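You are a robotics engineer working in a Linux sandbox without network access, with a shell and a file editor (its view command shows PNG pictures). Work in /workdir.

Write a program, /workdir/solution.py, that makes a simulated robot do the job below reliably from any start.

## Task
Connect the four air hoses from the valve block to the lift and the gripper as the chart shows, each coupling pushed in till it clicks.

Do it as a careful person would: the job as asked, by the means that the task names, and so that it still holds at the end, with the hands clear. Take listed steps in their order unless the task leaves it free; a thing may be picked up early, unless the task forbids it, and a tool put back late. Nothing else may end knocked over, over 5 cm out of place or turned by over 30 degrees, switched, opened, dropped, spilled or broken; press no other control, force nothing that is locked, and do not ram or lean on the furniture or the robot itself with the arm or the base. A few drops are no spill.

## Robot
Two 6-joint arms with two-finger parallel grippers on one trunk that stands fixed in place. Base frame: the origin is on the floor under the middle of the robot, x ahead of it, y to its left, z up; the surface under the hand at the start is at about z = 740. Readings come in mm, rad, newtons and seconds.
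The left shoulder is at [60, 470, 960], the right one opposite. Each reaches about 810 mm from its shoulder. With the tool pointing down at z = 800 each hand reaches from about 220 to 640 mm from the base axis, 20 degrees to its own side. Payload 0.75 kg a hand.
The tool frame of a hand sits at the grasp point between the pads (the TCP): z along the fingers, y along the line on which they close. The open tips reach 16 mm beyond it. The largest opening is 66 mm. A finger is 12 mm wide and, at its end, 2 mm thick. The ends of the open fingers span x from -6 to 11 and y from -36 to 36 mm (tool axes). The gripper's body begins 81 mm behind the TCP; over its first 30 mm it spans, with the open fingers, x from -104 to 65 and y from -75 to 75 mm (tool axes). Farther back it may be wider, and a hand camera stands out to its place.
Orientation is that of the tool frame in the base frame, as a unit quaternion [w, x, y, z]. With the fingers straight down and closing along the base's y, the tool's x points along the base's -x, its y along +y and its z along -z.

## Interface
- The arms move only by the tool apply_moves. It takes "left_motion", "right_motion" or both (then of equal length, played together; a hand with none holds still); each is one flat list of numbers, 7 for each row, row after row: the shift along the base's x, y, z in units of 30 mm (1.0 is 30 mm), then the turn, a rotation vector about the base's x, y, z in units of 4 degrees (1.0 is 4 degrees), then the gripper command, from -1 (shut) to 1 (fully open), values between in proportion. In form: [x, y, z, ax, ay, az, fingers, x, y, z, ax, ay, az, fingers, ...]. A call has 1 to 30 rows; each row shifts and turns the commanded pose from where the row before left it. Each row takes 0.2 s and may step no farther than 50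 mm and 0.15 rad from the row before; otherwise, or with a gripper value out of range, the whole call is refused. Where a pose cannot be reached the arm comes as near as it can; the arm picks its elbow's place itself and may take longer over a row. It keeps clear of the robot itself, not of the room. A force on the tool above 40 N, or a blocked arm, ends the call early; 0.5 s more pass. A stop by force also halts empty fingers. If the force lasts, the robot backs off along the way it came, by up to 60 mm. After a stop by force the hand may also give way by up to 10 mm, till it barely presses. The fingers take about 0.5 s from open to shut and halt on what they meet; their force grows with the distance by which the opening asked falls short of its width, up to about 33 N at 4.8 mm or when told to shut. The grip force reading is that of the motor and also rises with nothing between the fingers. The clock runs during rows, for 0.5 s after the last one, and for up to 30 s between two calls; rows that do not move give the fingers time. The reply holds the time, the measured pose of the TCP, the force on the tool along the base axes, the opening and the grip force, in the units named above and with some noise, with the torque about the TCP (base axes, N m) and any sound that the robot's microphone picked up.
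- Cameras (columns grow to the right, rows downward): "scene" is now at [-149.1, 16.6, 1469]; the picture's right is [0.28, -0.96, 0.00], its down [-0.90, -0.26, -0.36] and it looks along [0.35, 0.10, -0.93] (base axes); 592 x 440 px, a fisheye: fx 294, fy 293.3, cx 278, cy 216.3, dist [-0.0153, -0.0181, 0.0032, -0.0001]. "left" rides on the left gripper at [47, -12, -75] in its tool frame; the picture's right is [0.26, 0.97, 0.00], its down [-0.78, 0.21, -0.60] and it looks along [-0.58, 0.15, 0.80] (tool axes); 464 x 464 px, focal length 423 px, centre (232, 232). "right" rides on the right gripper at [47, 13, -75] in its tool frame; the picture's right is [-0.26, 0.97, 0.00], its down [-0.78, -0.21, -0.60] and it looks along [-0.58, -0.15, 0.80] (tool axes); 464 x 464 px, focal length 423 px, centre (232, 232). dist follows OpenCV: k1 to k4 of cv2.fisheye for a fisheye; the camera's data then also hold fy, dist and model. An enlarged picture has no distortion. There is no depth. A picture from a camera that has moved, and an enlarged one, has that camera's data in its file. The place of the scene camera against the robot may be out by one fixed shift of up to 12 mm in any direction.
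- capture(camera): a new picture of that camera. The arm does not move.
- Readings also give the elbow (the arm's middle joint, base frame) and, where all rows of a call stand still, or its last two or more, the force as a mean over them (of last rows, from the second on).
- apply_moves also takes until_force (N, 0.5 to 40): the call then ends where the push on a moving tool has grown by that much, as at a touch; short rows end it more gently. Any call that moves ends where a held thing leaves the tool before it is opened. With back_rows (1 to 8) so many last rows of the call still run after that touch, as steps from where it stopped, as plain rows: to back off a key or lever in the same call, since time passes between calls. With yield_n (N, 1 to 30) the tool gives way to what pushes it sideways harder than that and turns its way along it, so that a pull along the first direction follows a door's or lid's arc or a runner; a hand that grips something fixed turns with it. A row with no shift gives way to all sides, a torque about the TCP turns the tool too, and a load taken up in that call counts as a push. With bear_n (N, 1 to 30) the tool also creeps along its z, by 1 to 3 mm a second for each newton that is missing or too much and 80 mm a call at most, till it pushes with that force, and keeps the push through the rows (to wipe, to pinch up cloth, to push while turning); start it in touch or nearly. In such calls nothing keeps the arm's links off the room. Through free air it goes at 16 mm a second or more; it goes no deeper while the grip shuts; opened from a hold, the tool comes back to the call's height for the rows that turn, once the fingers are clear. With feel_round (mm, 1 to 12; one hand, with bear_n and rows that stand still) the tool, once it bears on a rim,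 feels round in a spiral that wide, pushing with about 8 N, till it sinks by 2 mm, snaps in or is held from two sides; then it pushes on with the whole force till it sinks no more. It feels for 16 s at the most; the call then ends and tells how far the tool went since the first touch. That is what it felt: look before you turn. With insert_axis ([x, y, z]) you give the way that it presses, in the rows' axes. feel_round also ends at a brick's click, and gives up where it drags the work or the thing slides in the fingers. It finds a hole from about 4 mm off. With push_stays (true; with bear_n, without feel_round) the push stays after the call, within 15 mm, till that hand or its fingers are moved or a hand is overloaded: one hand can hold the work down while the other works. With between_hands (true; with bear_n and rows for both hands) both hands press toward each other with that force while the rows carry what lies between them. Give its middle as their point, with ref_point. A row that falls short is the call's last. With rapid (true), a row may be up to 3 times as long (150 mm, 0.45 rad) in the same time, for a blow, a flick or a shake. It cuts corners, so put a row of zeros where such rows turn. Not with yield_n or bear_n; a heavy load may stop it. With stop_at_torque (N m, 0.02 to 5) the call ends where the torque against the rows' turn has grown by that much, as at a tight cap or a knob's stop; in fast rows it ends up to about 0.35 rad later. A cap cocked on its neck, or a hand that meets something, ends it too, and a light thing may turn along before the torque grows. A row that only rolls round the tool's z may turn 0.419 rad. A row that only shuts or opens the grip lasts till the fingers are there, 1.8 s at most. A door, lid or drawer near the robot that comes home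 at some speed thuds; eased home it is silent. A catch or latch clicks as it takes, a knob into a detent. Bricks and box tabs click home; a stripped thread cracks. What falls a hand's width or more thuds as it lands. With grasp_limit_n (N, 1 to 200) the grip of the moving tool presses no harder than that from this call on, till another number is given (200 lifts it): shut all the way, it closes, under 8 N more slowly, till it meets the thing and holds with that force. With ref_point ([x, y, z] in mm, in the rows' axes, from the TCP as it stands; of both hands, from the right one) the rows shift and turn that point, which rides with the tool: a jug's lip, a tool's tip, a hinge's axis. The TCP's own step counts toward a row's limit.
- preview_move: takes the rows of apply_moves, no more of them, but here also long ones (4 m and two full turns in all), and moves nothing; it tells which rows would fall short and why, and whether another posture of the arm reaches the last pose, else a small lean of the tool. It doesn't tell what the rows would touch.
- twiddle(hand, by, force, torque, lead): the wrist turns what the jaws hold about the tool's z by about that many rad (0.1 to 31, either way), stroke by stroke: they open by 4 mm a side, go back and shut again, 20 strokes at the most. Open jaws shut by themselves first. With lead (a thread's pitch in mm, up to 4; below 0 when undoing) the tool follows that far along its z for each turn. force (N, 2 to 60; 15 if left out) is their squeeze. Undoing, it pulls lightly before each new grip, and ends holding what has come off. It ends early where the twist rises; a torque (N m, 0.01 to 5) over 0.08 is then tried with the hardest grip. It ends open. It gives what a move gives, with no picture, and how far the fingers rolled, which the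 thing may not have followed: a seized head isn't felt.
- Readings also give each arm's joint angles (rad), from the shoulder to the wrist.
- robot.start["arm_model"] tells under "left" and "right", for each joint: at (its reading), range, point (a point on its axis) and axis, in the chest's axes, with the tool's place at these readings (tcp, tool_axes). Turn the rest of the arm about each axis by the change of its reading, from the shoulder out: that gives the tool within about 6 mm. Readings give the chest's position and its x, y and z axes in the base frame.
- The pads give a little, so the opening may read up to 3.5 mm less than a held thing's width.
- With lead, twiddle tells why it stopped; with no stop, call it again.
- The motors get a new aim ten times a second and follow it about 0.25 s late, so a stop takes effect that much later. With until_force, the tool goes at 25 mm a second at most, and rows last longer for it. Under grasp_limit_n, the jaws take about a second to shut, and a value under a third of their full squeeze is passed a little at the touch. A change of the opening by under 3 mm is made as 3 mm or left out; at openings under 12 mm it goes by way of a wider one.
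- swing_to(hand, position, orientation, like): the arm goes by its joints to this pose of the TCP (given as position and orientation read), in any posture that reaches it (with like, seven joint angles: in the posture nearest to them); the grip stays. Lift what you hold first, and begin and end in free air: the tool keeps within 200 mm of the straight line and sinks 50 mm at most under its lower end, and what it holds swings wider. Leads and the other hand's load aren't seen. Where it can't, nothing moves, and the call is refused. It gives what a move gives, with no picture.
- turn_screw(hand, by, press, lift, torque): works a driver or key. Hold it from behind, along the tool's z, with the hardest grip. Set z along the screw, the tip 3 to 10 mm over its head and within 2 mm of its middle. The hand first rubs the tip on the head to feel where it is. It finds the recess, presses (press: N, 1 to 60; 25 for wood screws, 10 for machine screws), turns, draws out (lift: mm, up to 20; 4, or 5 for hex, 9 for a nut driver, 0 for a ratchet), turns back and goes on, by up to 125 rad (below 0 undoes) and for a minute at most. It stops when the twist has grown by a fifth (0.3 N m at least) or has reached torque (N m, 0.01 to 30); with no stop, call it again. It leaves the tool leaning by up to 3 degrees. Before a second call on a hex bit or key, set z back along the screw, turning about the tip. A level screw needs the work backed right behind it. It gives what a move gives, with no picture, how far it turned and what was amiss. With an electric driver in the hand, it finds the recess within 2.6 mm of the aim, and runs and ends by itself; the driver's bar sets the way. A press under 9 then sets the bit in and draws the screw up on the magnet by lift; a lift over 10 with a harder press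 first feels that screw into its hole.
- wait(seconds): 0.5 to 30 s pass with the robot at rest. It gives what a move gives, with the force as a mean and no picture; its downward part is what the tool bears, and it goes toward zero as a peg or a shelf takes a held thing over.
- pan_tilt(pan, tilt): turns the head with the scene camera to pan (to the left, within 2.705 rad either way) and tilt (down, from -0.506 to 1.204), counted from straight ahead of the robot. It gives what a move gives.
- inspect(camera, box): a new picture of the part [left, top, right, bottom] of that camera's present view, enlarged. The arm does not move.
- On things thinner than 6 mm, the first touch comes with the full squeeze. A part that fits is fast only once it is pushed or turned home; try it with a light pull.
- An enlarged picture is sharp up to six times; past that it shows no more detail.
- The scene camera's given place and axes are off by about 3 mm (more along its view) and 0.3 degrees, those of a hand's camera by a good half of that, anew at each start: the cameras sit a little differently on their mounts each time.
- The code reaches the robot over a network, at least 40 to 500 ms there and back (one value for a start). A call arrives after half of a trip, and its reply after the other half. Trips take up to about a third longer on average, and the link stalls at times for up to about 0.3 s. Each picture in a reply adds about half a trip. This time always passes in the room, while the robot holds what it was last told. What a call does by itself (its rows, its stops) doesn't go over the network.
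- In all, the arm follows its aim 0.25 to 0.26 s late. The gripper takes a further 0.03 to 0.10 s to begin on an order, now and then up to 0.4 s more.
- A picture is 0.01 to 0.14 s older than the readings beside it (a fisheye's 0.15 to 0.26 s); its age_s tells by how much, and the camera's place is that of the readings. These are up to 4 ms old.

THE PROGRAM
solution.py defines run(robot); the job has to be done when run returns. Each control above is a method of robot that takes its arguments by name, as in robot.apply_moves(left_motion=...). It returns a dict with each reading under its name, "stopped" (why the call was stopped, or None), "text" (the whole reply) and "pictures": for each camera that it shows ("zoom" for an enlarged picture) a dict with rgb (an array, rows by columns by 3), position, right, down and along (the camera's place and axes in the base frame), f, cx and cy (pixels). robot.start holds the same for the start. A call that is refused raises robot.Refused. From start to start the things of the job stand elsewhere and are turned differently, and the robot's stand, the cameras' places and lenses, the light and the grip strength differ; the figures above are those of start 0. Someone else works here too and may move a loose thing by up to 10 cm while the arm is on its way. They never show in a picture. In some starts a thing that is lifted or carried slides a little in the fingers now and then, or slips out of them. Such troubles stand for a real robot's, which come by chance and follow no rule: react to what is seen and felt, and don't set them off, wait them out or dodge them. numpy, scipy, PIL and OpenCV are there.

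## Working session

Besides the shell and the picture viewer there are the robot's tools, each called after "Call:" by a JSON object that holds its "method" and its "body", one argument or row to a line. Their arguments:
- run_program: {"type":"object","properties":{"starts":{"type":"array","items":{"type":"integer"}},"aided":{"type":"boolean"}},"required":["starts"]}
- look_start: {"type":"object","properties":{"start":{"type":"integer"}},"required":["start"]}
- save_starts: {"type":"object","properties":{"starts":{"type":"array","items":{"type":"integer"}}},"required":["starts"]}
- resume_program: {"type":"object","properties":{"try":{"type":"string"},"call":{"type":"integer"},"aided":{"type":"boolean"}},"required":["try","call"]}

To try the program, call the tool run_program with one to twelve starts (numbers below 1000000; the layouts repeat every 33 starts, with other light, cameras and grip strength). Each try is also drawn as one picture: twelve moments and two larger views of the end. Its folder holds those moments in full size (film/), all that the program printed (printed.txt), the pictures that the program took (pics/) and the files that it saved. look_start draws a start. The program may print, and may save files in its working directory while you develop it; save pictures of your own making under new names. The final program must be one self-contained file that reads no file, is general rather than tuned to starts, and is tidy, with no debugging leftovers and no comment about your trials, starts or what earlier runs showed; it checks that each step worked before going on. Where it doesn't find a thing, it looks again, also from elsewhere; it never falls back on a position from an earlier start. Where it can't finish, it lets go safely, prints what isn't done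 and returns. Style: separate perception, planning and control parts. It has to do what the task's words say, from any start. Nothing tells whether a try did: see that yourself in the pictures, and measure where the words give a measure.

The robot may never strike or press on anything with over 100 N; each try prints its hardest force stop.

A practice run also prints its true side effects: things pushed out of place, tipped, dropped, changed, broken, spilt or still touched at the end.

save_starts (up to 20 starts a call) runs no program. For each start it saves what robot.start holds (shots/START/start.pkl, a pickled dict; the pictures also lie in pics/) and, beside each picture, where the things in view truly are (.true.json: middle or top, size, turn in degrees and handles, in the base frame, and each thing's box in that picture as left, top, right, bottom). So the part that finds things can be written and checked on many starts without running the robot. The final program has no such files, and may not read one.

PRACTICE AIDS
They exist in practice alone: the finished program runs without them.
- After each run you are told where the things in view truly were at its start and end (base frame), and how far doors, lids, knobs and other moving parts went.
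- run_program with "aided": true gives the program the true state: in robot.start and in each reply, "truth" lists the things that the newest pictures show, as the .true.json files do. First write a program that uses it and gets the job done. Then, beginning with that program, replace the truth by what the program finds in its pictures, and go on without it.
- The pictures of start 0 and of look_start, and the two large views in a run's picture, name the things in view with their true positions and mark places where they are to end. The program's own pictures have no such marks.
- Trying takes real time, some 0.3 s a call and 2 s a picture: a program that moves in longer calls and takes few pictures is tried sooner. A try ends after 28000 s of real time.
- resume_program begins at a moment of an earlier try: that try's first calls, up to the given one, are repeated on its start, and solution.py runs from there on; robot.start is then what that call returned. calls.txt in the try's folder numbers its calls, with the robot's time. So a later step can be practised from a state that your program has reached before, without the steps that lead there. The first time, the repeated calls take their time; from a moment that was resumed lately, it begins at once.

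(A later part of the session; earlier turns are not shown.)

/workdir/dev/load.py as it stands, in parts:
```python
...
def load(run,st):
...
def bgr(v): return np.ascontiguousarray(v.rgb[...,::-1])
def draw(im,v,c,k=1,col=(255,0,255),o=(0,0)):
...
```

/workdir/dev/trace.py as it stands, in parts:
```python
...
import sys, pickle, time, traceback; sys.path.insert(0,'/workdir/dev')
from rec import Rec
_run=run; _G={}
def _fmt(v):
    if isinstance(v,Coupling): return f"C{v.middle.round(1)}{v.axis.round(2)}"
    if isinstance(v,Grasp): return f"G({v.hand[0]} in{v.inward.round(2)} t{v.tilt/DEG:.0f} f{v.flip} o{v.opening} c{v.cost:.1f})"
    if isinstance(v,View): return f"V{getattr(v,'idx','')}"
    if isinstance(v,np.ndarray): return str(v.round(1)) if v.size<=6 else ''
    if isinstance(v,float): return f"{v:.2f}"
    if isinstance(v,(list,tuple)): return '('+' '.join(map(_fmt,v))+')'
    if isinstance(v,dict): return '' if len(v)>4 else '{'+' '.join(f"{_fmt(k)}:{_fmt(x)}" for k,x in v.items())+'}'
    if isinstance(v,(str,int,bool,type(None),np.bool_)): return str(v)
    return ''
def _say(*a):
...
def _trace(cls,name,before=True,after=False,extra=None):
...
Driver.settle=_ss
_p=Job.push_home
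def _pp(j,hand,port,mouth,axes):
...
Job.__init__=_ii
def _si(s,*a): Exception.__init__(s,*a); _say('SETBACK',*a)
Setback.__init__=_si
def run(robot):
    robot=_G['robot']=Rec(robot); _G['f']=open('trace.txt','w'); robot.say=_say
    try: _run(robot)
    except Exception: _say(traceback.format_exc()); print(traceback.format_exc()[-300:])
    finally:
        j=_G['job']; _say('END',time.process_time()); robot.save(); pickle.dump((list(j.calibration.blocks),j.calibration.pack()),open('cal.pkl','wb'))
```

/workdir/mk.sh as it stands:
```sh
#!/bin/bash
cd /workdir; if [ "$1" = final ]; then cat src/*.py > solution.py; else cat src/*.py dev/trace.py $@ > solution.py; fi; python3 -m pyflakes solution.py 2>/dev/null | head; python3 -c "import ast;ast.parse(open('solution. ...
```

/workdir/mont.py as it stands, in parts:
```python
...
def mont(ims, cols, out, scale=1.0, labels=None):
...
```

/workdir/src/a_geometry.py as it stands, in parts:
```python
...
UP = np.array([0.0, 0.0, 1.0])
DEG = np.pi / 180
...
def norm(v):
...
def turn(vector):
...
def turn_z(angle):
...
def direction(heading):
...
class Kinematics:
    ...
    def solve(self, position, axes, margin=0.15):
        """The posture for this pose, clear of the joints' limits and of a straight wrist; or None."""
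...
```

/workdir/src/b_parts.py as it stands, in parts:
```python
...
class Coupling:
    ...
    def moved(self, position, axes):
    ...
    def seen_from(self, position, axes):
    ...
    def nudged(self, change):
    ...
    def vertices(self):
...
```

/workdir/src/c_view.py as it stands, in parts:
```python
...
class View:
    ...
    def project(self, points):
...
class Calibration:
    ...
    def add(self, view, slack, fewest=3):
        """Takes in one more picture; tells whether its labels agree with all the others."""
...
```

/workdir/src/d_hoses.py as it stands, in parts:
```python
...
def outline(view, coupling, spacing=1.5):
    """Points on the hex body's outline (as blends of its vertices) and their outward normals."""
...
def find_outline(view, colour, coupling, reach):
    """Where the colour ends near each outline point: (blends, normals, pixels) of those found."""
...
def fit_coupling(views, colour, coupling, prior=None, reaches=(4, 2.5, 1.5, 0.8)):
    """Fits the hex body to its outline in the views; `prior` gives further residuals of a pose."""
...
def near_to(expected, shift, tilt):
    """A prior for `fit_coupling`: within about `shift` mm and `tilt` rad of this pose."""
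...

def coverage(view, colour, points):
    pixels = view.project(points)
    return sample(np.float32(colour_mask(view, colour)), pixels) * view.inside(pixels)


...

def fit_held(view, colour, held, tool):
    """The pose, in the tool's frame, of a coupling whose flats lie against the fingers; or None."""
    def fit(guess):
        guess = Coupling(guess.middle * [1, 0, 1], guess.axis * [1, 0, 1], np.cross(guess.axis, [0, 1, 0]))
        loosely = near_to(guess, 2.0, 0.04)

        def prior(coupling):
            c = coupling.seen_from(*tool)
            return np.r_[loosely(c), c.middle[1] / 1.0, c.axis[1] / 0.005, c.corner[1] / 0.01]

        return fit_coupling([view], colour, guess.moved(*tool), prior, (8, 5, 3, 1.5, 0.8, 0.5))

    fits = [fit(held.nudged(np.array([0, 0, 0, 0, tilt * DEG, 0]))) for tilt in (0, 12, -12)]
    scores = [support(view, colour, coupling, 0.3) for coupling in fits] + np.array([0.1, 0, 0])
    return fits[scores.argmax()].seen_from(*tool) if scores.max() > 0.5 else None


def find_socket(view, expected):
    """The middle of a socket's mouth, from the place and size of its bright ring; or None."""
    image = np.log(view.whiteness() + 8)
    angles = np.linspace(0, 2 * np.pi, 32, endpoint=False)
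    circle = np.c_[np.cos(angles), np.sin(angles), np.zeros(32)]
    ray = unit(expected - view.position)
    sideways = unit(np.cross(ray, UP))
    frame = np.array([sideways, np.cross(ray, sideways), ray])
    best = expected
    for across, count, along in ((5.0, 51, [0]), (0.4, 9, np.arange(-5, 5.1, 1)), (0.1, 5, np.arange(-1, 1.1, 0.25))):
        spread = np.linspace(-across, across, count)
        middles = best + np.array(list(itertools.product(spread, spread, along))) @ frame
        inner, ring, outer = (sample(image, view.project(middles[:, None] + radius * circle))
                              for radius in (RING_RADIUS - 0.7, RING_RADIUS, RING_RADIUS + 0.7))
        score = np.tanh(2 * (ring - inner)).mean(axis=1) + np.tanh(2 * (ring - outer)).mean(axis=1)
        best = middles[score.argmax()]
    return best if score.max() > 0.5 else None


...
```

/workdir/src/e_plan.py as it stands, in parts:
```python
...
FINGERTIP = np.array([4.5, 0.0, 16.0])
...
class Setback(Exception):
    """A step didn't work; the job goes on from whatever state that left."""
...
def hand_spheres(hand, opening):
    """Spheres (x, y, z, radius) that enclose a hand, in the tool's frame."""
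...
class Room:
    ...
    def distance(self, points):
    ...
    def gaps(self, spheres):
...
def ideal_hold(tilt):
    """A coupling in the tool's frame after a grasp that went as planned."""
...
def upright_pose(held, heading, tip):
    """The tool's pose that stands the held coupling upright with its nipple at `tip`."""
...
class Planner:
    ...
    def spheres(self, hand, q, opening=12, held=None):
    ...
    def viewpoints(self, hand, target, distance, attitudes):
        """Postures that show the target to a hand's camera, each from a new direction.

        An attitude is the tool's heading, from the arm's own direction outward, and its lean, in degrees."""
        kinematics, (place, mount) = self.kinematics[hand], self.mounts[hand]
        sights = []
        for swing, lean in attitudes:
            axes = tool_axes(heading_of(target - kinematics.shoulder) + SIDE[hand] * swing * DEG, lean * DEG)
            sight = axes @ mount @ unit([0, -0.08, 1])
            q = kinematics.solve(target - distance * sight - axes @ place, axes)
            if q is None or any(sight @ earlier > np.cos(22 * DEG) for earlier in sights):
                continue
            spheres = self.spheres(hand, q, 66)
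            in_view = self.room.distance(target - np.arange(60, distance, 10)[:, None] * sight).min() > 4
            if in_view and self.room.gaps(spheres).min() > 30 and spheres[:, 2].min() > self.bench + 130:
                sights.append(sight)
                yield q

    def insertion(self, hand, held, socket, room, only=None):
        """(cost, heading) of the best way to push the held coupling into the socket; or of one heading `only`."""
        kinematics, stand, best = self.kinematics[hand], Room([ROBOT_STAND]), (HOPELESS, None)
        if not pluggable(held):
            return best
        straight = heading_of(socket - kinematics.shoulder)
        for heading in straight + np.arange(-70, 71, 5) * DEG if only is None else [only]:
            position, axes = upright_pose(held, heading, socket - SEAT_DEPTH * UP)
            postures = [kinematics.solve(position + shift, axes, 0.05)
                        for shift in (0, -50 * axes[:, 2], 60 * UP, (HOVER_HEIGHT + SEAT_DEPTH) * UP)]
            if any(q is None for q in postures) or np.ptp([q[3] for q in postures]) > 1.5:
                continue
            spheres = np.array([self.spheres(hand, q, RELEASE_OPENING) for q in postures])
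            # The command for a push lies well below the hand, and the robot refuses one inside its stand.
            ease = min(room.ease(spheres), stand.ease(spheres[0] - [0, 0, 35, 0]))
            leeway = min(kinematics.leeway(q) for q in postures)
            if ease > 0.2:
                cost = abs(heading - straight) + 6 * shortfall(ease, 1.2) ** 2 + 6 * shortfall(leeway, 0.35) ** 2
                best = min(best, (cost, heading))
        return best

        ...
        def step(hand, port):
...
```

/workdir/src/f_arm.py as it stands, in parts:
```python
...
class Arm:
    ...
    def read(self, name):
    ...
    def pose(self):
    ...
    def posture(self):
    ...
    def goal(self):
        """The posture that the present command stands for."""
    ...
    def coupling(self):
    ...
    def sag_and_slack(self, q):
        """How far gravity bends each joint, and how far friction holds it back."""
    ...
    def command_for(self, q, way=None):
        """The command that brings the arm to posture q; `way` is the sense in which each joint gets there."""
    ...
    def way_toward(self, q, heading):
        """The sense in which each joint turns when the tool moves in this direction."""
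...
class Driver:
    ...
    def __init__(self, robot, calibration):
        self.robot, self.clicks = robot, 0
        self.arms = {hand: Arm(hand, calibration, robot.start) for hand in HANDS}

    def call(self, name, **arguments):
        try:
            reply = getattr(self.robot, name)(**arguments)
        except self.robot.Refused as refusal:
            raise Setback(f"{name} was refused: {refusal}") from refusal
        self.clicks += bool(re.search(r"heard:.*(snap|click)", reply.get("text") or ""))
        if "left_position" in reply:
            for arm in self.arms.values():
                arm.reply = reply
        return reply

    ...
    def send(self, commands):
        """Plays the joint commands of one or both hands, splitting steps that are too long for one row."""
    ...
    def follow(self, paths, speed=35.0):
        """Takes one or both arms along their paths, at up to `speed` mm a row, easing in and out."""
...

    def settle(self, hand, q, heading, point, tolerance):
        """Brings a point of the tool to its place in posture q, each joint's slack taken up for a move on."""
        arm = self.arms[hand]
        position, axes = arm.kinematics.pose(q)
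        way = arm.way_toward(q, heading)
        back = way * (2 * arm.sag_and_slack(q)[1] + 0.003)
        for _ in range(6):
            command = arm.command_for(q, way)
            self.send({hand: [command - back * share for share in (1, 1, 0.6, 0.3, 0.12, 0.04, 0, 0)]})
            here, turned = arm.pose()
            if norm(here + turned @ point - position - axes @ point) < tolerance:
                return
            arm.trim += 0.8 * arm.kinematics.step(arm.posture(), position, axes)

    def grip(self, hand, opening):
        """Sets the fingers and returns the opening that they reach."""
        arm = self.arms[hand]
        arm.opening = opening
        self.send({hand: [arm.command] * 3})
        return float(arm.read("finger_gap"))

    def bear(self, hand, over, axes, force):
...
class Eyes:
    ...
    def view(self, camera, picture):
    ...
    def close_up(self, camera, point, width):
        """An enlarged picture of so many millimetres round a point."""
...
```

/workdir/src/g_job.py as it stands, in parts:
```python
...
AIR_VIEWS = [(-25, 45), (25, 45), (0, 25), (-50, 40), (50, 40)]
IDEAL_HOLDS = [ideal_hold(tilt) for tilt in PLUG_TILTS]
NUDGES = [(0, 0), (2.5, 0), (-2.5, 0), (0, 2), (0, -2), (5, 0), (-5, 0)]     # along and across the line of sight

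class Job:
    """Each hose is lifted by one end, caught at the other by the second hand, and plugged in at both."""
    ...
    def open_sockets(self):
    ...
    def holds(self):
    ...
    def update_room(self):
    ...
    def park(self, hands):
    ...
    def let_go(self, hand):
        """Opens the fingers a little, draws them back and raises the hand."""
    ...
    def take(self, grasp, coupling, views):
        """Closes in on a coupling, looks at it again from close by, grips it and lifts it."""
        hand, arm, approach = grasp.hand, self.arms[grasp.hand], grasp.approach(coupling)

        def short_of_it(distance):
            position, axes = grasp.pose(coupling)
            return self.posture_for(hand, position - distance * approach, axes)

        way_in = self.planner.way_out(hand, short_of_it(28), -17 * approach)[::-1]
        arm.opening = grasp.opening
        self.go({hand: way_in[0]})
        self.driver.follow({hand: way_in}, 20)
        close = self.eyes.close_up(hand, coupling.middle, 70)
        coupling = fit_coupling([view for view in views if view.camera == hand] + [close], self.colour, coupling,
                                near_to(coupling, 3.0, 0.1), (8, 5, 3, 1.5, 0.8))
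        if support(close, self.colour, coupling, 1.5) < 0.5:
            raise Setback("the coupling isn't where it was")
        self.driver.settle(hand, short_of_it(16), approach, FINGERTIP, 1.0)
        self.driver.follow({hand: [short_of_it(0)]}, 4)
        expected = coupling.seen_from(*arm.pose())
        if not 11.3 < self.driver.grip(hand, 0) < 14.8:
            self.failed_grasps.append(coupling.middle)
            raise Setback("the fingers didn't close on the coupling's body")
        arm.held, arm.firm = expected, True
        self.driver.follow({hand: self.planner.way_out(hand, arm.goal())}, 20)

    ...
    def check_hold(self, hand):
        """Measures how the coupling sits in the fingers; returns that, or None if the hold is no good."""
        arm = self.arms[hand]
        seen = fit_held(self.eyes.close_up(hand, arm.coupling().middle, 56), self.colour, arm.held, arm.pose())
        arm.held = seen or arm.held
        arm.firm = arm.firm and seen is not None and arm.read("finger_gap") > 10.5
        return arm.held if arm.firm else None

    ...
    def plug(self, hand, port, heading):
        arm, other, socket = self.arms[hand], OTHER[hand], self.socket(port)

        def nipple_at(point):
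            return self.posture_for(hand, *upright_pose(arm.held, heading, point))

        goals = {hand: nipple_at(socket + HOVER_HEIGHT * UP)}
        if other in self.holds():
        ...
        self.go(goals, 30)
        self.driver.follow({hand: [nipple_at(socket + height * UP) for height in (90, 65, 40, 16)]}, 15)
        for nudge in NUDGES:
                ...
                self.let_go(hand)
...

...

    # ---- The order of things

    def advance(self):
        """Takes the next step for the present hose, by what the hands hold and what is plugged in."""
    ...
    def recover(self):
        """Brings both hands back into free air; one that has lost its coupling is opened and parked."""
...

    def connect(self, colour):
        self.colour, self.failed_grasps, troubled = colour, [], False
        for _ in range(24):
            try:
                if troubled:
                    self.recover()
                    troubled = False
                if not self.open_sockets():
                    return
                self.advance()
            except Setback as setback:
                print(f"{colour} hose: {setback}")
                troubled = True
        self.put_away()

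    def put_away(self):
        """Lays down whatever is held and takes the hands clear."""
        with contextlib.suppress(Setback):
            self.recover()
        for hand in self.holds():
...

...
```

```bash
cd /workdir; python3 - <<'E'
p='/workdir/src/d_hoses.py'; s=open(p).read()
a=s.index('def fit_held'); b=s.index('def find_socket')
s=s[:a]+'''def fit_held(view, colour, held, tool):
    """The pose, in the tool's frame, of the coupling between the fingers; or None."""
    def fit(guess):
        loosely = near_to(guess, 2.0, 0.03)

        def prior(coupling):
            c = coupling.seen_from(*tool)
            return np.r_[loosely(c), c.middle[1] / 1.5, c.axis[1] / 0.01]

        return fit_coupling([view], colour, guess.moved(*tool), prior, (8, 4, 2, 1, 0.5, 0.3))

    tilts, rolls = np.array(list(itertools.product((0, 12, -12), (0, 20, -20)))).T * DEG
    fits = [fit(held.nudged(np.r_[0, 0, 0, roll * held.axis + [0, tilt, 0]])) for tilt, roll in zip(tilts, rolls)]
    scores = np.array([agreement(view, colour, coupling) for coupling in fits]) - 0.3 * np.abs(tilts)
    return fits[scores.argmax()].seen_from(*tool) if scores.max() > 0.3 else None


'''+s[b:]
s=s.replace('''def coverage(''','''def agreement(view, colour, coupling):
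    """Like `support`, but each outline point counts only as far as it is right to a pixel."""
    blends, normals, edges = find_outline(view, colour, coupling, 0.3)
    misses = np.sum((view.project(blends @ coupling.vertices()) - edges) * normals, axis=1)
    return np.sum(1 / (1 + misses ** 2)) / max(len(outline(view, coupling)[0]), 1)


def coverage(''')
open(p,'w').write(s)
E
cat > tmp/t.py <<'E'
exec(open('dev/load.py').read())
import time
V,log=load(20,0); ims=[]
for i in [107,109,111,113,115,117,108,119,120,122,124,126,128,130,132]:
    v=V[i]; e=v.e; tool=e['tool'][v.camera]; t=time.time()
    k=fit_held(v,'green',ideal_hold(35*DEG),tool); w=k.moved(*tool)
    print(i,k.middle,k.axis,'tilt %.1f'%(np.arctan2(k.axis[2],k.axis[0])/DEG),k.tip,'roll %.0f'%((np.arctan2(k.corner@np.cross(k.axis,[0,1,0]),k.corner[1])/DEG)%60),'%.2f %.1fs'%(agreement(v,'green',w),time.time()-t),e['r'][v.camera+'_finger_gap'])
    ims.append(draw(bgr(v),v,w))
mont([ims[i] for i in (0,1,2,4,6,8,10,13)],4,'tmp/a.png',1)
E
python3 tmp/t.py
```

```text
107 [ 2.23 -1.23 12.83] [ 0.81 -0.    0.59] tilt 35.8 [24.93 -1.3  29.21] roll 46 0.53 0.4s 12.0
109 [ 2.52 -0.32 12.65] [ 0.8 -0.   0.6] tilt 36.5 [25.02 -0.41 29.31] roll 43 0.50 0.4s 12.0
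111 [ 2.38 -0.38 12.83] [ 0.81 -0.01  0.59] tilt 36.0 [25.03 -0.57 29.29] roll 42 0.53 0.4s 12.0
113 [ 1.92 -0.7  13.18] [ 0.83 -0.    0.56] tilt 34.3 [25.05 -0.73 28.97] roll 31 0.49 0.4s 11.0
115 [ 1.96 -0.38 13.17] [ 0.82 -0.    0.57] tilt 34.6 [25.   -0.44 29.08] roll 31 0.49 0.4s 11.0
117 [ 2.13 -0.76 13.45] [ 0.82 -0.    0.57] tilt 34.5 [25.2  -0.83 29.31] roll 30 0.50 0.4s 11.0
108 [ 1.56 -0.31 13.54] [0.82 0.   0.57] tilt 34.9 [24.52 -0.18 29.57] roll 32 0.62 0.4s 10.8
119 [ 1.91 -0.19 13.87] [0.82 0.01 0.57] tilt 34.7 [24.93 -0.04 29.81] roll 32 0.68 0.4s 10.8
120 [ 1.3   0.24 13.7 ] [0.82 0.01 0.57] tilt 34.5 [24.38  0.38 29.55] roll 32 0.59 0.4s 10.8
122 [ 1.33  0.27 13.06] [ 0.82 -0.    0.57] tilt 34.8 [24.33  0.27 29.02] roll 33 0.57 0.4s 10.8
124 [ 0.87  0.11 13.21] [0.83 0.   0.56] tilt 34.2 [24.04  0.17 28.93] roll 31 0.52 0.4s 10.8
126 [ 2.17  0.18 13.83] [0.91 0.01 0.42] tilt 25.1 [27.53  0.54 25.69] roll 32 0.62 0.4s 10.8
128 [ 1.71  0.19 13.54] [ 0.83 -0.    0.55] tilt 33.6 [25.04  0.16 29.02] roll 32 0.58 0.4s 10.8
130 [ 2.77  0.24 14.34] [0.91 0.01 0.41] tilt 24.5 [28.25  0.59 25.93] roll 32 0.67 0.4s 10.8
132 [ 2.73  0.34 14.27] [0.91 0.01 0.41] tilt 24.4 [28.22  0.73 25.84] roll 32 0.63 0.4s 10.8
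```

View /workdir/tmp/a.png

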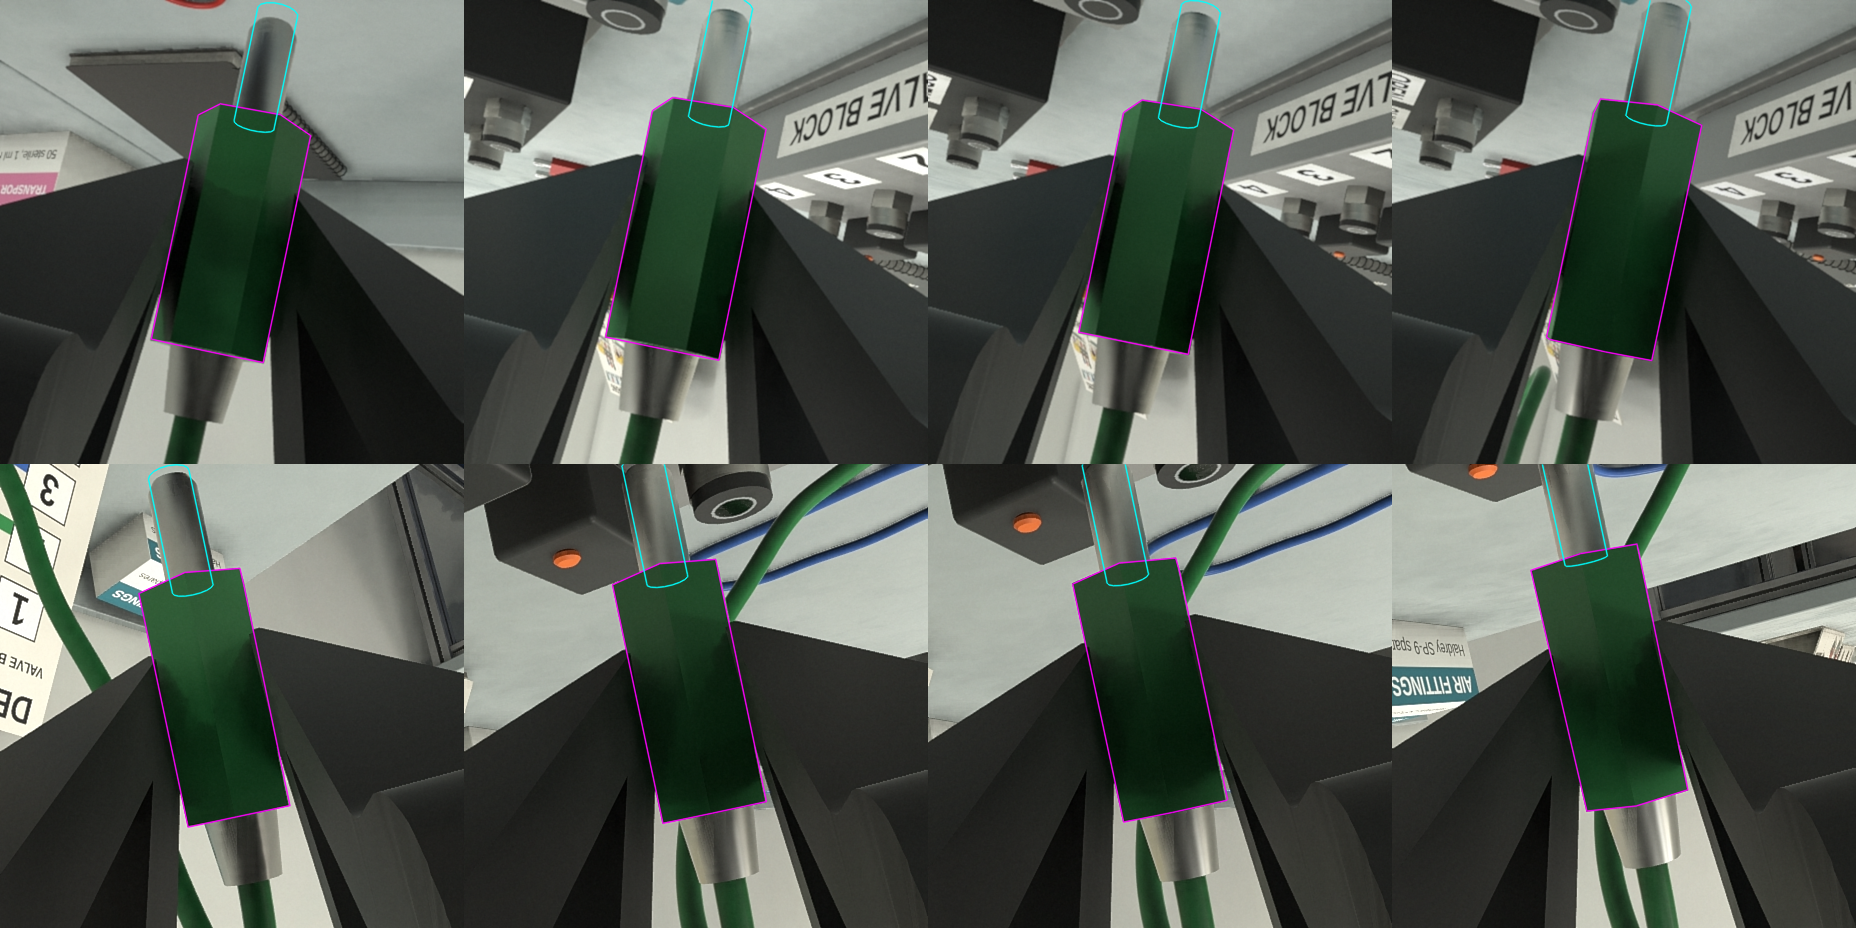

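```bash
cd /workdir; cat > tmp/t.py <<'E'
exec(open('dev/load.py').read())
V,log=load(20,0)
for i in [107,109,111,113,115,117,108,119,120,122,124,126,128,130,132]:
    v=V[i]; e=v.e; tool=e['tool'][v.camera]
    k0=fit_held(v,'green',ideal_hold(35*DEG),tool); out=[]
    for t0 in (-8,0,8):
        g=k0.nudged(np.r_[0,0,0,0,t0*DEG,0]); loosely=near_to(g,4.,.15)
        def prior(c):
            c=c.seen_from(*tool); return np.r_[loosely(c),c.middle[1]/1.5,c.axis[1]/.01]
        w=fit_coupling([v],'green',g.moved(*tool),prior,(1,.5,.3,.3)); k=w.seen_from(*tool)
        out.append('%.1f %s %.2f'%(np.arctan2(k.axis[2],k.axis[0])/DEG,k.tip,agreement(v,'green',w)))
    T=[t for t in e['truth'] if t['name']=='green coupling' and norm(np.array(t['centre'])-w.middle)<30]
    print(i,*out,'| est tilt %.1f'%(np.arccos(-w.axis[2])/DEG),[t['tilt'] for t in T])
E
python3 tmp/t.py
```

```text
107 37.0 [24.51 -1.23 29.82] 0.54 36.6 [24.67 -1.26 29.53] 0.54 36.7 [24.64 -1.25 29.6 ] 0.54 | est tilt 4.6 [2]
109 37.8 [24.33 -0.26 30.69] 0.53 37.6 [24.45 -0.29 30.44] 0.52 37.0 [24.65 -0.32 30.17] 0.52 | est tilt 1.8 [4]
111 37.1 [24.61 -0.47 30.02] 0.54 36.9 [24.67 -0.49 29.92] 0.55 36.7 [24.73 -0.5  29.8 ] 0.55 | est tilt 1.3 [2]
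113 33.6 [25.15 -0.67 28.98] 0.47 33.2 [25.25 -0.68 28.87] 0.48 32.5 [25.42 -0.7  28.69] 0.47 | est tilt 4.0 [2]
115 37.1 [24.27 -0.09 29.97] 0.49 33.8 [25.16 -0.39 28.94] 0.49 33.2 [25.29 -0.45 28.81] 0.49 | est tilt 2.0 [1]
117 33.7 [25.36 -0.88 29.2 ] 0.52 33.3 [25.44 -0.86 29.11] 0.51 32.9 [25.53 -0.87 29.02] 0.51 | est tilt 1.3 [0]
108 36.3 [23.96 -0.29 30.56] 0.62 33.8 [24.73 -0.16 29.45] 0.64 33.2 [24.87 -0.14 29.31] 0.65 | est tilt 16.6 [16]
119 36.5 [24.27 -0.22 30.92] 0.68 33.7 [25.14 -0.01 29.65] 0.70 33.2 [25.26  0.01 29.53] 0.71 | est tilt 27.3 [27]
120 36.9 [23.41 -0.07 31.18] 0.59 33.6 [24.56  0.4  29.42] 0.61 33.2 [24.64  0.4  29.33] 0.61 | est tilt 4.5 [4]
122 36.5 [23.58 -0.03 30.26] 0.61 33.2 [24.64  0.37 28.83] 0.64 32.9 [24.73  0.38 28.74] 0.65 | est tilt 4.9 [5]
124 33.1 [24.28  0.16 28.72] 0.59 33.0 [24.31  0.13 28.68] 0.61 32.6 [24.41  0.15 28.58] 0.60 | est tilt 5.8 [6]
126 28.8 [26.56  0.35 27.18] 0.66 28.4 [26.64  0.35 27.06] 0.66 28.0 [26.84  0.8  26.8 ] 0.40 | est tilt 5.9 [6]
128 30.0 [25.89  0.23 28.14] 0.66 29.4 [26.01  0.24 27.98] 0.65 28.8 [26.16  0.25 27.79] 0.63 | est tilt 2.0 [1]
130 26.8 [27.58  0.46 27.02] 0.71 26.3 [27.71  0.48 26.83] 0.71 26.9 [27.66  0.8  26.86] 0.50 | est tilt 2.5 [3]
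132 27.2 [27.41  0.55 27.12] 0.62 26.6 [27.59  0.6  26.86] 0.64 26.0 [27.73  0.63 26.64] 0.65 | est tilt 2.1 [2]
```

```bash
cd /workdir; ls runs/018_start0/pics | head -14; ls runs/018_start0/pics | wc -l; head -12 runs/018_start0/calls.txt | cut -c1-100; python3 - <<'E'
p='/workdir/src/d_hoses.py'; s=open(p).read()
a=s.index('def fit_held'); b=s.index('def find_socket')
s=s[:a]+'''def fit_held(view, colour, held, tool):
    """The pose, in the tool's frame, of the coupling between the fingers; or None."""
    def fit(tilt, roll, freedom, reaches):
        guess = held.nudged(np.r_[0, 0, 0, roll * held.axis + [0, tilt, 0]] * DEG)
        loosely = near_to(guess, 3.0, freedom)

        def prior(coupling):
            c = coupling.seen_from(*tool)
            return np.r_[loosely(c), c.middle[1] / 1.5, c.axis[1] / 0.01]

        coupling = fit_coupling([view], colour, guess.moved(*tool), prior, reaches)
        return agreement(view, colour, coupling) - 0.005 * abs(tilt), coupling.seen_from(*tool)

    rough = [(tilt, roll, 0.03, (8, 4, 2, 1, 0.5)) for tilt in (0, 12, -12) for roll in (0, 20, -20)]
    fine = [(tilt, 0, 0.15, (1, 0.5, 0.3, 0.3)) for tilt in (4, -4)]
    for trials in (rough, fine):
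        score, held = max((fit(*trial) for trial in trials), key=lambda result: result[0])
    return held if score > 0.25 else None


'''+s[b:]
open(p,'w').write(s)

p='/workdir/src/e_plan.py'; s=open(p).read()
a=s.index("            q = kinematics.solve(target - distance * sight"); b=s.index('    def insertion')
s=s[:a]+'''            lowest = (hand_spheres(hand, 66)[:, :3] - place) @ axes[2]
            far = max(distance, (self.bench + 135 - target[2] - lowest.min()) / max(-sight[2], 0.1))
            q = kinematics.solve(target - far * sight - axes @ place, axes)
            if q is None or any(sight @ earlier > np.cos(22 * DEG) for earlier in sights):
                continue
            in_view = self.room.distance(target - np.arange(60, far, 10)[:, None] * sight).min() > 4
            if in_view and self.room.gaps(self.spheres(hand, q, 66)).min() > 30:
                sights.append(sight)
                yield q

'''+s[b:]
open(p,'w').write(s)

p='/workdir/src/f_arm.py'; s=open(p).read()
a=s.index("    def settle("); b=s.index('    def grip(')
s=s[:a]+'''    def settle(self, hand, q, heading, point, tolerance):
        """Brings a point of the tool to its place in posture q, each joint's slack taken up for a move on."""
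        arm = self.arms[hand]
        position, axes = arm.kinematics.pose(q)
        way = arm.way_toward(q, heading)
        back = way * (2 * arm.sag_and_slack(q)[1] + 0.003)
        for gain in (0.9, 0.6, 0.5, 0.4, 0.4):
            command = arm.command_for(q, way)
            self.send({hand: [command - back * share for share in (1, 1, 0.6, 0.3, 0.12, 0.04, 0, 0)]})
            here, turned = arm.pose()
            arm.trim += gain * arm.kinematics.step(arm.posture(), position, axes)
            if norm(here + turned @ point - position - axes @ point) < tolerance:
                return

    def creep(self, hand, q, rows):
        """Goes on from `settle` to a posture close by."""
        arm = self.arms[hand]
        shares = np.r_[np.sin(np.linspace(0, np.pi / 2, rows + 1)[1:]), 1, 1]
        self.send({hand: [arm.command_for(step, arm.way) for step in arm.goal() + np.outer(shares, q - arm.goal())]})

'''+s[b:]
open(p,'w').write(s)

p='/workdir/src/g_job.py'; s=open(p).read()
s=s.replace("NUDGES = [(0, 0), (2.5, 0), (-2.5, 0), (0, 2), (0, -2), (5, 0), (-5, 0)]     #","NUDGES = [(0, 0), (0, 0), (2, 0), (-2, 0), (0, 2), (0, -2), (4, 0), (-4, 0)]    #")
s=s.replace('''        self.driver.settle(hand, short_of_it(16), approach, FINGERTIP, 1.0)
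        self.driver.follow({hand: [short_of_it(0)]}, 4)
''','''        self.driver.settle(hand, short_of_it(16), approach, FINGERTIP, 1.5)
        self.driver.creep(hand, short_of_it(0), 7)
''')
s=s.replace("if not 11.3 < self.driver.grip(hand, 0) < 14.8:","if not FIRM_GAP[0] < self.driver.grip(hand, 0) < FIRM_GAP[1]:")
s=s.replace('arm.read("finger_gap") > 10.5','arm.read("finger_gap") > FIRM_GAP[0]')
s=s.replace("IDEAL_HOLDS = [","FIRM_GAP = 10.0, 13.6               # what the fingers read on a hex body, from across its flats to across its corners\nIDEAL_HOLDS = [")
a=s.index("        self.driver.follow({hand: [nipple_at(socket + height"); b=s.index('    # ---- The order of things')
s=s[:a]+'''        self.driver.follow({hand: [nipple_at(socket + height * UP) for height in (90, 65, 40, 15)]}, 18)
        mouth = socket
        for nudge in NUDGES:
            # The socket comes into the camera's view only when the nipple is close above it.
            self.driver.settle(hand, nipple_at(mouth + 7 * UP), -UP, arm.held.tip, 2.5)
            if self.check_hold(hand) is None or self.planner.insertion(hand, arm.held, socket, self.planner.room, heading)[1] is None:
                raise Setback("the coupling has shifted in the fingers")
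            seen = find_socket(self.eyes.close_up(hand, mouth, 28), mouth)
            mouth = mouth if seen is None else seen
            aim = mouth + turn_z(heading) @ [*nudge, 0]
            self.driver.settle(hand, nipple_at(aim + 3 * UP), -UP, arm.held.tip, 1.0)
            self.driver.creep(hand, nipple_at(aim - 5 * UP), 5)
            if self.push_home(hand, port, aim, upright_pose(arm.held, heading, aim)[1]):
                self.let_go(hand)
                self.update_room()
                return self.park([hand])
            self.driver.follow({hand: [nipple_at(aim + 10 * UP)]}, 5)
        arm.firm = False
        raise Setback("the coupling won't go into its socket")

    def push_home(self, hand, port, mouth, axes):
        """Pushes ever harder until the latch clicks, and tries it with a light pull; tells whether it holds."""
        bear, clicks = functools.partial(self.driver.bear, hand), self.driver.clicks
        rocked = [turn(2 * DEG * direction(quarter * np.pi / 2)) @ axes for quarter in range(4)]
        pushes = [(axes, force, least) for force, least in ((4, -9), (8, 2.5), (11, 2.5), (14, 6), (16, 6), (18, 6))]
        pushes += [(turned, force, 6) for force in (20, 23) for turned in [axes, *rocked]]
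        centre = None
        try:
            for turned, force, least_depth in pushes:
                tip = bear(mouth if centre is None else centre, turned, force)
                if centre is None and mouth[2] - tip[2] > 3.5:
                    centre = tip
                if self.driver.clicks > clicks or mouth[2] - tip[2] < least_depth:
                    break
            rested = bear(tip if centre is None else centre, axes, 0)
            if self.driver.clicks > clicks:
                if bear(rested, axes, -6)[2] - rested[2] > 6:
                    clicks = self.driver.clicks
                bear(rested, axes, 0)
        finally:
            if self.driver.clicks > clicks:
                self.plugged.add(port)
                self.arms[hand].held = None
        return port in self.plugged

'''+s[b:]
a=s.index("    def connect("); b=s.index('    def put_away')
s=s[:a]+'''    def connect(self, colour):
        self.colour, self.failed_grasps, troubled = colour, [], False
        deadline = self.driver.time + PATIENCE
        for _ in range(24):
            try:
                if troubled:
                    self.recover()
                    troubled = False
                if not self.open_sockets():
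                    return
                if self.driver.time > deadline:
                    break
                self.advance()
            except Setback as setback:
                print(f"{colour} hose: {setback}")
                troubled = True
        self.put_away()

'''+s[b:]
s=s.replace("FIRM_GAP = 10.0","PATIENCE = 700.0                    # seconds for one hose in one round\nFIRM_GAP = 10.0")
open(p,'w').write(s)
p='/workdir/src/f_arm.py'; s=open(p).read()
s=s.replace("self.robot, self.clicks = robot, 0","self.robot, self.clicks, self.time = robot, 0, robot.start[\"time_s\"]")
s=s.replace('''        if "left_position" in reply:
''','''        if "left_position" in reply:
            self.time = reply["time_s"]
''')
open(p,'w').write(s)
E
cat > dev/rec.py <<'E'
"""Development only: records the calls of a try."""
import pickle, time, numpy as np
np.set_printoptions(precision=2, suppress=True, linewidth=200)
class Enough(BaseException): pass
class Rec:
    def __init__(s,robot,limit=1200,wall=1800):
        s.r=robot; s.start=robot.start; s.Refused=robot.Refused; s.log=[]; s.last=robot.start; s.tag=''; s.n=0; s.npic=0
        s.limit=robot.start['time_s']+limit; s.t0=time.time(); s.wall=wall
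    def __getattr__(s,name):
        def call(**kw):
            if s.last['time_s']>s.limit or time.time()-s.t0>s.wall or s.n>1200: raise Enough()
            r=getattr(s.r,name)(**kw); s.n+=1
            if name in('capture','inspect'):
                c=kw['camera']; s.npic+=1; p=r['pictures'][c if name=='capture' else 'zoom']
                s.log.append(dict(kind='pic',n=s.n,c=c,tag=s.tag,box=kw.get('box'),pic={k:v for k,v in p.items() if k!='rgb'},truth=r.get('truth'),r={k:v for k,v in s.last.items() if k not in('pictures','truth','text')}))
            else:
                if 'time_s' in r: s.last=r
                s.log.append(dict(kind=name,n=s.n,kw=kw,tag=s.tag,r={k:v for k,v in r.items() if k not in('pictures',)}))
                extra=[l for l in r['text'].split('\n') if not l.startswith(('time_s','left_','right_','chest','head','stops so far','left joints','right joints'))]
                if extra: s.say('   !',*extra)
            return r
        return call
    def save(s): pickle.dump(s.log,open('log.pkl','wb'))
E
python3 - <<'E'
p='/workdir/dev/trace.py'; s=open(p).read()
s=s.replace("from rec import Rec","from rec import Rec, Enough\n_LIMITS=dict(limit=1100,wall=1500); _MAXSET=5")
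s=s.replace("def _si(s,*a): Exception.__init__(s,*a); _say('SETBACK',*a)","""def _si(s,*a):
    Exception.__init__(s,*a); _say('SETBACK',*a); _G['sb']=_G.get('sb',0)+1
    if _G['sb']>_MAXSET: raise Enough()""")
s=s.replace("Rec(robot)","Rec(robot,**_LIMITS)")
s=s.replace("    except Exception: _say","    except Enough: print('cut off by the development guard')\n    except Exception: _say")
s=s.replace("_say('END',time.process_time())","_say('END cpu',round(time.process_time()),'wall',round(time.time()-robot.t0),'plugged',len(j.plugged))")
s=s.replace("    if isinstance(v,(list,tuple)): return","    if isinstance(v,list) and len(v)>4: return ''\n    if isinstance(v,(list,tuple)): return")
s=s.replace("_p=Job.push_home","_trace(Driver,'creep',False,True,lambda r,d,h,q,n:f\"miss{(d.arms[h].pose()[0]-d.arms[h].kinematics.pose(q)[0]).round(1)}\")\n_p=Job.push_home")
s=s.replace("v.size<=6","v.size<=3")
open(p,'w').write(s)
E
./mk.sh
```

```text
000_left.json
000_left.png
000_right.json
000_right.png
000_scene.json
000_scene.png
007_scene.json
007_scene.png
008_zoom.json
008_zoom.png
009_zoom.json
009_zoom.png
010_zoom.json
010_zoom.png
148
1 0.8 s swing_to
2 4.5 s apply_moves
3 5.4 s swing_to
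4 8.9 s apply_moves
5 10.3 s pan_tilt
6 10.4 s capture
7 10.7 s inspect
8 11.0 s inspect
9 11.3 s inspect
10 11.7 s inspect
11 15.8 s apply_moves
12 15.9 s capture
```

Call:
{"method": "run_program", "body": {
  "starts": [0,17],
  "aided": true
}}

```text
start 0: the program ran to its end; ended at 877 s after 421 calls; force stops 0; side effects: air red hose a is still touched; air red hose b is still touched; picture: runs/021_start0/film.png
truly, at the start (base frame, mm): yellow hose middle [364.0, 342.0, 743.0]; yellow coupling middle [267.0, 397.0, 746.0], turned -106.0 degrees; yellow coupling middle [252.0, 347.0, 746.0], turned -106.0 degrees; green hose middle [367.0, -253.0, 743.0]; green coupling middle [262.0, -213.0, 746.0], turned -98.0 degrees; green coupling middle [255.0, -264.0, 746.0], turned -98.0 degrees; blue hose middle [485.0, 265.0, 743.0]; blue coupling middle [374.0, 274.0, 746.0], turned -81.0 degrees; blue coupling middle [382.0, 223.0, 746.0], turned -81.0 degrees; red hose middle [530.0, -354.0, 743.0]; red coupling middle [419.0, -352.0, 746.0], turned -78.0 degrees; red coupling middle [429.0, -403.0, 746.0], turned -78.0 degrees
truly, at the end (base frame, mm): yellow hose middle [402.0, 35.0, 857.0]; green hose middle [440.0, 111.0, 812.0]; blue hose middle [415.0, -107.0, 821.0]; blue coupling middle [484.0, -16.0, 808.0], turned 45.0 degrees; blue coupling middle [339.0, -114.0, 808.0], turned 152.0 degrees; red hose middle [331.0, -151.0, 937.0]; red coupling middle [338.0, -59.0, 826.0], turned 164.0 degrees; red coupling middle [234.0, -219.0, 960.0], turned -35.0 degrees; hose chart middle [745.0, 66.0, 873.0], turned -101.0 degrees
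cut off by the development guard

start 17: the program ran to its end; ended at 1025 s after 398 calls; force stops 0; side effects: none; picture: runs/021_start17/film.png
truly, at the start (base frame, mm): yellow hose middle [477.0, 282.0, 743.0]; yellow coupling middle [365.0, 285.0, 746.0], turned -78.0 degrees; yellow coupling middle [376.0, 234.0, 746.0], turned -78.0 degrees; green hose middle [262.0, -339.0, 744.0]; blue hose middle [393.0, 140.0, 743.0]; blue coupling middle [282.0, 133.0, 746.0], turned -73.0 degrees; blue coupling middle [297.0, 83.0, 746.0], turned -73.0 degrees; red hose middle [430.0, -461.0, 743.0]; red coupling middle [325.0, -500.0, 746.0], turned -56.0 degrees; red coupling middle [354.0, -543.0, 746.0], turned -56.0 degrees; hose chart middle [649.0, -189.0, 873.0], turned -71.0 degrees
truly, at the end (base frame, mm): yellow hose middle [480.0, 283.0, 743.0]; yellow coupling middle [365.0, 288.0, 746.0], turned -79.0 degrees; yellow coupling middle [380.0, 236.0, 746.0], turned -81.0 degrees; green hose middle [385.0, 216.0, 748.0]; green coupling middle [340.0, 216.0, 746.0], turned -137.0 degrees; green coupling middle [359.0, 119.0, 746.0], turned 36.0 degrees; blue hose middle [385.0, -262.0, 879.0]; blue coupling middle [290.0, -264.0, 810.0], turned 130.0 degrees; blue coupling middle [434.0, -166.0, 809.0], turned -140.0 degrees; red hose middle [430.0, -461.0, 743.0]; red coupling middle [325.0, -500.0, 746.0], turned -56.0 degrees; red coupling middle [354.0, -543.0, 746.0], turned -56.0 degrees; notebook middle [699.0, -590.0, 746.0], turned -96.0 degrees; hose chart middle [649.0, -189.0, 873.0], turned -71.0 degrees
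green hose: stopped in row 10 (right hand): the arm was blocked; the commanded pose is now the measured one
green hose: the hose's free end doesn't hang where it can be taken
green hose: the hose's free end doesn't hang where it can be taken
green hose: the hose's free end doesn't hang where it can be taken
cut off by the development guard
```

```bash
cd /workdir; f=runs/021_start0/trace.txt; tail -1 $f; tail -1 runs/021_start17/trace.txt; grep -v "bear\|settle\|let_go\|wait_for\|26.00\|creep\|heard" $f | cut -c1-175 | sed 's/  */ /g' | cut -d' ' -f3-
```

```text
 421  877.0 p105 END cpu 35 wall 1504 plugged 6
 398 1024.7 p180 END cpu 36 wall 1500 plugged 2
9.2 p6 calibrate left
38.6 p11 calibrate right
67.4 p16 connect green
67.4 p16 pick_up 
77.5 p22 look_for right [ 261. -267.5 748.1] 240 -> ((V20 V21) (C[ 259.9 -269. 746.6][-0.98 0.14 -0.1 ] C[ 266.9 -218. 748. ][-0.99 0.15 0.01])) 
77.5 p22 take G(r in[ 0.1 -0.01 -0.99] t35 f1 o32 c3.7) C[ 259.9 -269. 746.6][-0.98 0.14 -0.1 ] (V20 V21)
96.0 p23 grip right 0 -> 12.60 miss[0.5 0.2 1.3]
100.3 p23 take_other_end right
133.3 p28 look_for left [330. -70. 956.1] 200 -> ((V26 V27) (C[331. -65.6 964. ][-0.03 -0.01 -1. ])) 
133.3 p28 take G(l in[ 0. -1. 0.01] t35 f1 o32 c4.2) C[331. -65.6 964. ][-0.03 -0.01 -1. ] (V26 V27)
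147.5 p29 grip left 0 -> 11.00 miss[ 1.3 -0.7 -0.6]
149.2 p30 check_hold left -> C[ 3. -0.1 12.6][ 0.81 -0. 0.59] tilt36.2 along3.2 tip[25.6 -0.2 29.2]
149.2 p31 check_hold right -> C[ 2.5 0.1 12.7][0.85 0. 0.52] tilt31.5 along3.4 tip[26.4 0.2 27.4]
149.2 p31 plug right (lift 0) 1.49
163.8 p32 check_hold right -> C[ 1.9 0.2 13.5][0.86 0. 0.5 ] tilt30.1 along3.5 tip[26.2 0.2 27.6]
163.8 p33 find_socket V32 [344.5 157.3 797.4] -> [343.7 156. 798.5] [-0.8 -1.3 1.1]
188.5 p33 push_home ('lift', 0) True
202.3 p34 check_hold left -> C[ 2.1 -0.2 13.9][ 0.76 -0. 0.65] tilt40.4 along3.2 tip[23.4 -0.2 32. ]
202.3 p34 plug left (valve 1) -0.36
213.8 p35 check_hold left -> C[ 3.1 -0.4 13.2][ 0.78 -0. 0.63] tilt38.9 along2.9 tip[24.8 -0.5 30.8]
213.8 p36 find_socket V35 [488. 29.3 797.4] -> [488.4 27.8 798.6] [ 0.4 -1.5 1.2]
230.4 p36 push_home ('valve', 1) False
235.0 p37 check_hold left -> C[ 3. -0.4 12.8][ 0.79 -0. 0.61] tilt37.5 along3.1 tip[25.2 -0.5 29.9]
235.0 p38 find_socket V37 [488.4 27.8 798.6] -> [488.4 27.6 798.7] [ 0. -0.1 0.1]
254.0 p38 push_home ('valve', 1) False
258.6 p39 check_hold left -> C[ 3.6 -0.7 11.9][0.8 0. 0.59] tilt36.5 along3.1 tip[26.1 -0.7 28.6]
258.6 p40 find_socket V39 [488.4 27.6 798.7] -> [488.5 27.4 798.5] [ 0.1 -0.3 -0.2]
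298.3 p40 push_home ('valve', 1) False
305.6 p41 check_hold left -> C[ 3.4 -0.6 11.5][ 0.85 -0. 0.52] tilt31.3 along3.3 tip[27.3 -0.8 26.1]
305.6 p42 find_socket V41 [488.5 27.4 798.5] -> [488.5 27.5 798.5] [0. 0.1 0. ]
324.4 p42 push_home ('valve', 1) False
331.2 p43 check_hold left -> C[ 3.5 -0.7 10.9][ 0.86 -0. 0.5 ] tilt30.2 along3.5 tip[27.7 -0.8 24.9]
331.2 p44 find_socket V43 [488.5 27.5 798.5] -> [488.3 27.6 798.7] [-0.2 0.1 0.1]
356.6 p44 push_home ('valve', 1) True
370.6 p44 connect blue
370.6 p44 pick_up 
381.4 p50 look_for left [391.7 217.6 748.1] 240 -> ((V48 V49) (C[383.8 268.9 746. ][-0.99 -0.12 -0.08] C[391.5 217.8 746.5][-0.99 -0.15 -0.06])) 
381.4 p50 take G(l in[ 0.06 0.01 -1. ] t35 f1 o32 c4.4) C[391.5 217.8 746.5][-0.99 -0.15 -0.06] (V48 V49)
398.1 p51 grip left 0 -> 12.40 miss[ 1.5 -0.8 2.1]
402.4 p51 take_other_end left
435.4 p56 look_for right [330. 70. 956.1] 200 -> ((V54 V55) (C[336.2 73.3 962.6][-0.01 0.03 -1. ])) 
435.4 p56 take G(r in[-0. 1. 0.03] t35 f1 o32 c4.2) C[336.2 73.3 962.6][-0.01 0.03 -1. ] (V54 V55)
454.1 p57 grip right 0 -> 12.40 miss[0.9 1.3 0.4]
455.8 p58 check_hold left -> C[ 3.8 -0.6 14.3][ 0.85 -0. 0.52] tilt31.6 along1.5 tip[27.6 -0.7 29. ]
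455.8 p59 check_hold right -> C[ 3.1 0.8 12.2][0.82 0.01 0.57] tilt34.5 along3.3 tip[26.2 0.9 28. ]
455.8 p59 plug right (valve 2) 1.25
467.9 p60 check_hold right -> C[ 3.1 0.2 12.2][0.82 0.01 0.57] tilt34.8 along3.3 tip[26.1 0.3 28.2]
467.9 p61 find_socket V60 [487.6 -20.7 797.4] -> [487.4 -21.2 799.1] [-0.2 -0.5 1.6]
497.9 p61 push_home ('valve', 2) True
508.5 p62 check_hold left -> C[ 3.5 -0.6 15.1][ 0.85 -0.01 0.53] tilt31.9 along1.3 tip[27.3 -0.8 29.9]
508.5 p62 plug left (gripper 1) -1.56
518.9 p63 check_hold left -> C[ 4. -0.1 15.4][ 0.8 -0. 0.6] tilt36.9 along0.7 tip[26.4 -0.2 32.3]
518.9 p64 find_socket V63 [ 342.1 -118.4 797.4] -> [ 340.2 -119.4 799. ] [-2. -1. 1.6]
549.6 p64 push_home ('gripper', 1) True
562.6 p64 connect yellow
562.6 p64 pick_up 
572.9 p70 look_for left [276.8 391.1 748.1] 240 -> ((V68 V69) (C[278.4 392.8 746. ][-0.96 0.29 -0.03] C[263.6 342.9 746.5][-0.95 0.29 -0.05])) 
572.9 p70 take G(l in[ 0.05 -0.01 -1. ] t35 f1 o32 c3.6) C[263.6 342.9 746.5][-0.95 0.29 -0.05] (V68 V69)
587.5 p71 grip left 0 -> 12.60 miss[-0.4 0.3 1.8]
591.8 p71 take_other_end left
625.6 p76 look_for right [330. 70. 956.1] 200 -> ((V74 V75) (C[336.6 73.1 963.6][-0.02 0.02 -1. ])) 
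625.6 p76 take G(r in[0. 1. 0.02] t35 f1 o32 c4.2) C[336.6 73.1 963.6][-0.02 0.02 -1. ] (V74 V75)
639.8 p77 grip right 0 -> 12.40 miss[-0.1 0.8 -1.4]
641.4 p78 check_hold left -> C[ 2.5 -0.5 14.1][ 0.83 -0. 0.56] tilt34.1 along2.7 tip[25.7 -0.6 29.8]
641.4 p79 check_hold right -> C[ 2.9 0.8 11.3][0.82 0. 0.57] tilt34.9 along4.0 tip[25.8 0.8 27.3]
641.4 p79 plug right (lift 1) 1.55
653.6 p80 check_hold right -> C[ 2.5 0.8 11.6][0.8 0. 0.6] tilt36.7 along4.2 tip[24.9 0.9 28.3]
653.6 p81 find_socket V80 [344. 101.3 797.4] -> [343.3 100.9 798.1] [-0.8 -0.4 0.7]
672.3 p81 push_home ('lift', 1) True
685.2 p82 check_hold left -> C[ 2.4 -0.4 13.5][ 0.81 -0. 0.58] tilt35.5 along3.2 tip[25.2 -0.4 29.7]
685.2 p82 plug left (valve 0) -1.18
696.3 p83 check_hold left -> C[ 2.8 -0.1 14.9][ 0.85 -0.01 0.53] tilt32.2 along2.0 tip[26.5 -0.3 29.8]
696.3 p84 find_socket V83 [488.4 79.3 797.4] -> [488.7 77.4 798.8] [ 0.3 -1.9 1.3]
727.0 p84 push_home ('valve', 0) True
737.2 p84 connect red
737.2 p84 pick_up 
748.2 p90 look_for right [ 432.9 -406.2 748.1] 240 -> ((V88 V89) (C[ 432.9 -406.7 747.4][-0.98 -0.21 -0.02] C[ 422.7 -356.1 747.3][-0.98 -0.2 -0.01])) 
748.2 p90 take G(r in[ 0.02 0. -1. ] t35 f1 o32 c4.2) C[ 432.9 -406.7 747.4][-0.98 -0.21 -0.02] (V88 V89)
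763.1 p91 grip right 0 -> 12.60 miss[ 0.5 -0.5 1. ]
767.4 p91 take_other_end right
803.4 p96 look_for left [330. -70. 956.1] 200 -> ((V94 V95) (C[324.9 -65.5 969.1][-0.05 -0.02 -1. ])) 
803.4 p96 take G(l in[ 0.71 -0.71 -0.02] t35 f1 o32 c4.5) C[324.9 -65.5 969.1][-0.05 -0.02 -1. ] (V94 V95)
816.7 p97 grip left 0 -> 12.40 miss[0.4 0.6 0.8]
818.5 p98 check_hold left -> C[ 3. -0.5 14.9][ 0.81 -0. 0.59] tilt35.9 along1.8 tip[25.7 -0.6 31.3]
818.5 p99 check_hold right -> C[ 2.3 0.1 12.3][0.8 0. 0.6] tilt36.6 along4.0 tip[24.8 0.2 29. ]
818.5 p99 plug left (gripper 0) -0.73
830.7 p100 check_hold left -> C[ 2.8 -0.7 15.6][0.79 0. 0.62] tilt38.2 along1.6 tip[24.8 -0.7 33. ]
830.7 p101 find_socket V100 [342.6 -62.4 797.4] -> [341.2 -63.6 798.8] [-1.4 -1.2 1.4]
845.0 p101 push_home ('gripper', 0) False
849.7 p102 check_hold left -> C[ 2.7 -0.2 15.6][ 0.78 -0. 0.62] tilt38.4 along1.6 tip[24.7 -0.2 33. ]
849.7 p103 find_socket V102 [341.2 -63.6 798.8] -> [341.4 -63.4 798.9] [0.2 0.2 0.1]
862.4 p103 push_home ('gripper', 0) False
867.0 p104 check_hold left -> C[ 2.8 -0.5 15.4][ 0.79 -0. 0.62] tilt38.1 along1.7 tip[24.8 -0.6 32.7]
867.0 p105 find_socket V104 [341.4 -63.4 798.9] -> [341.3 -63.5 798.7] [-0.2 -0.1 -0.2]
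877.0 p105 END cpu 35 wall 1504 plugged 6
```

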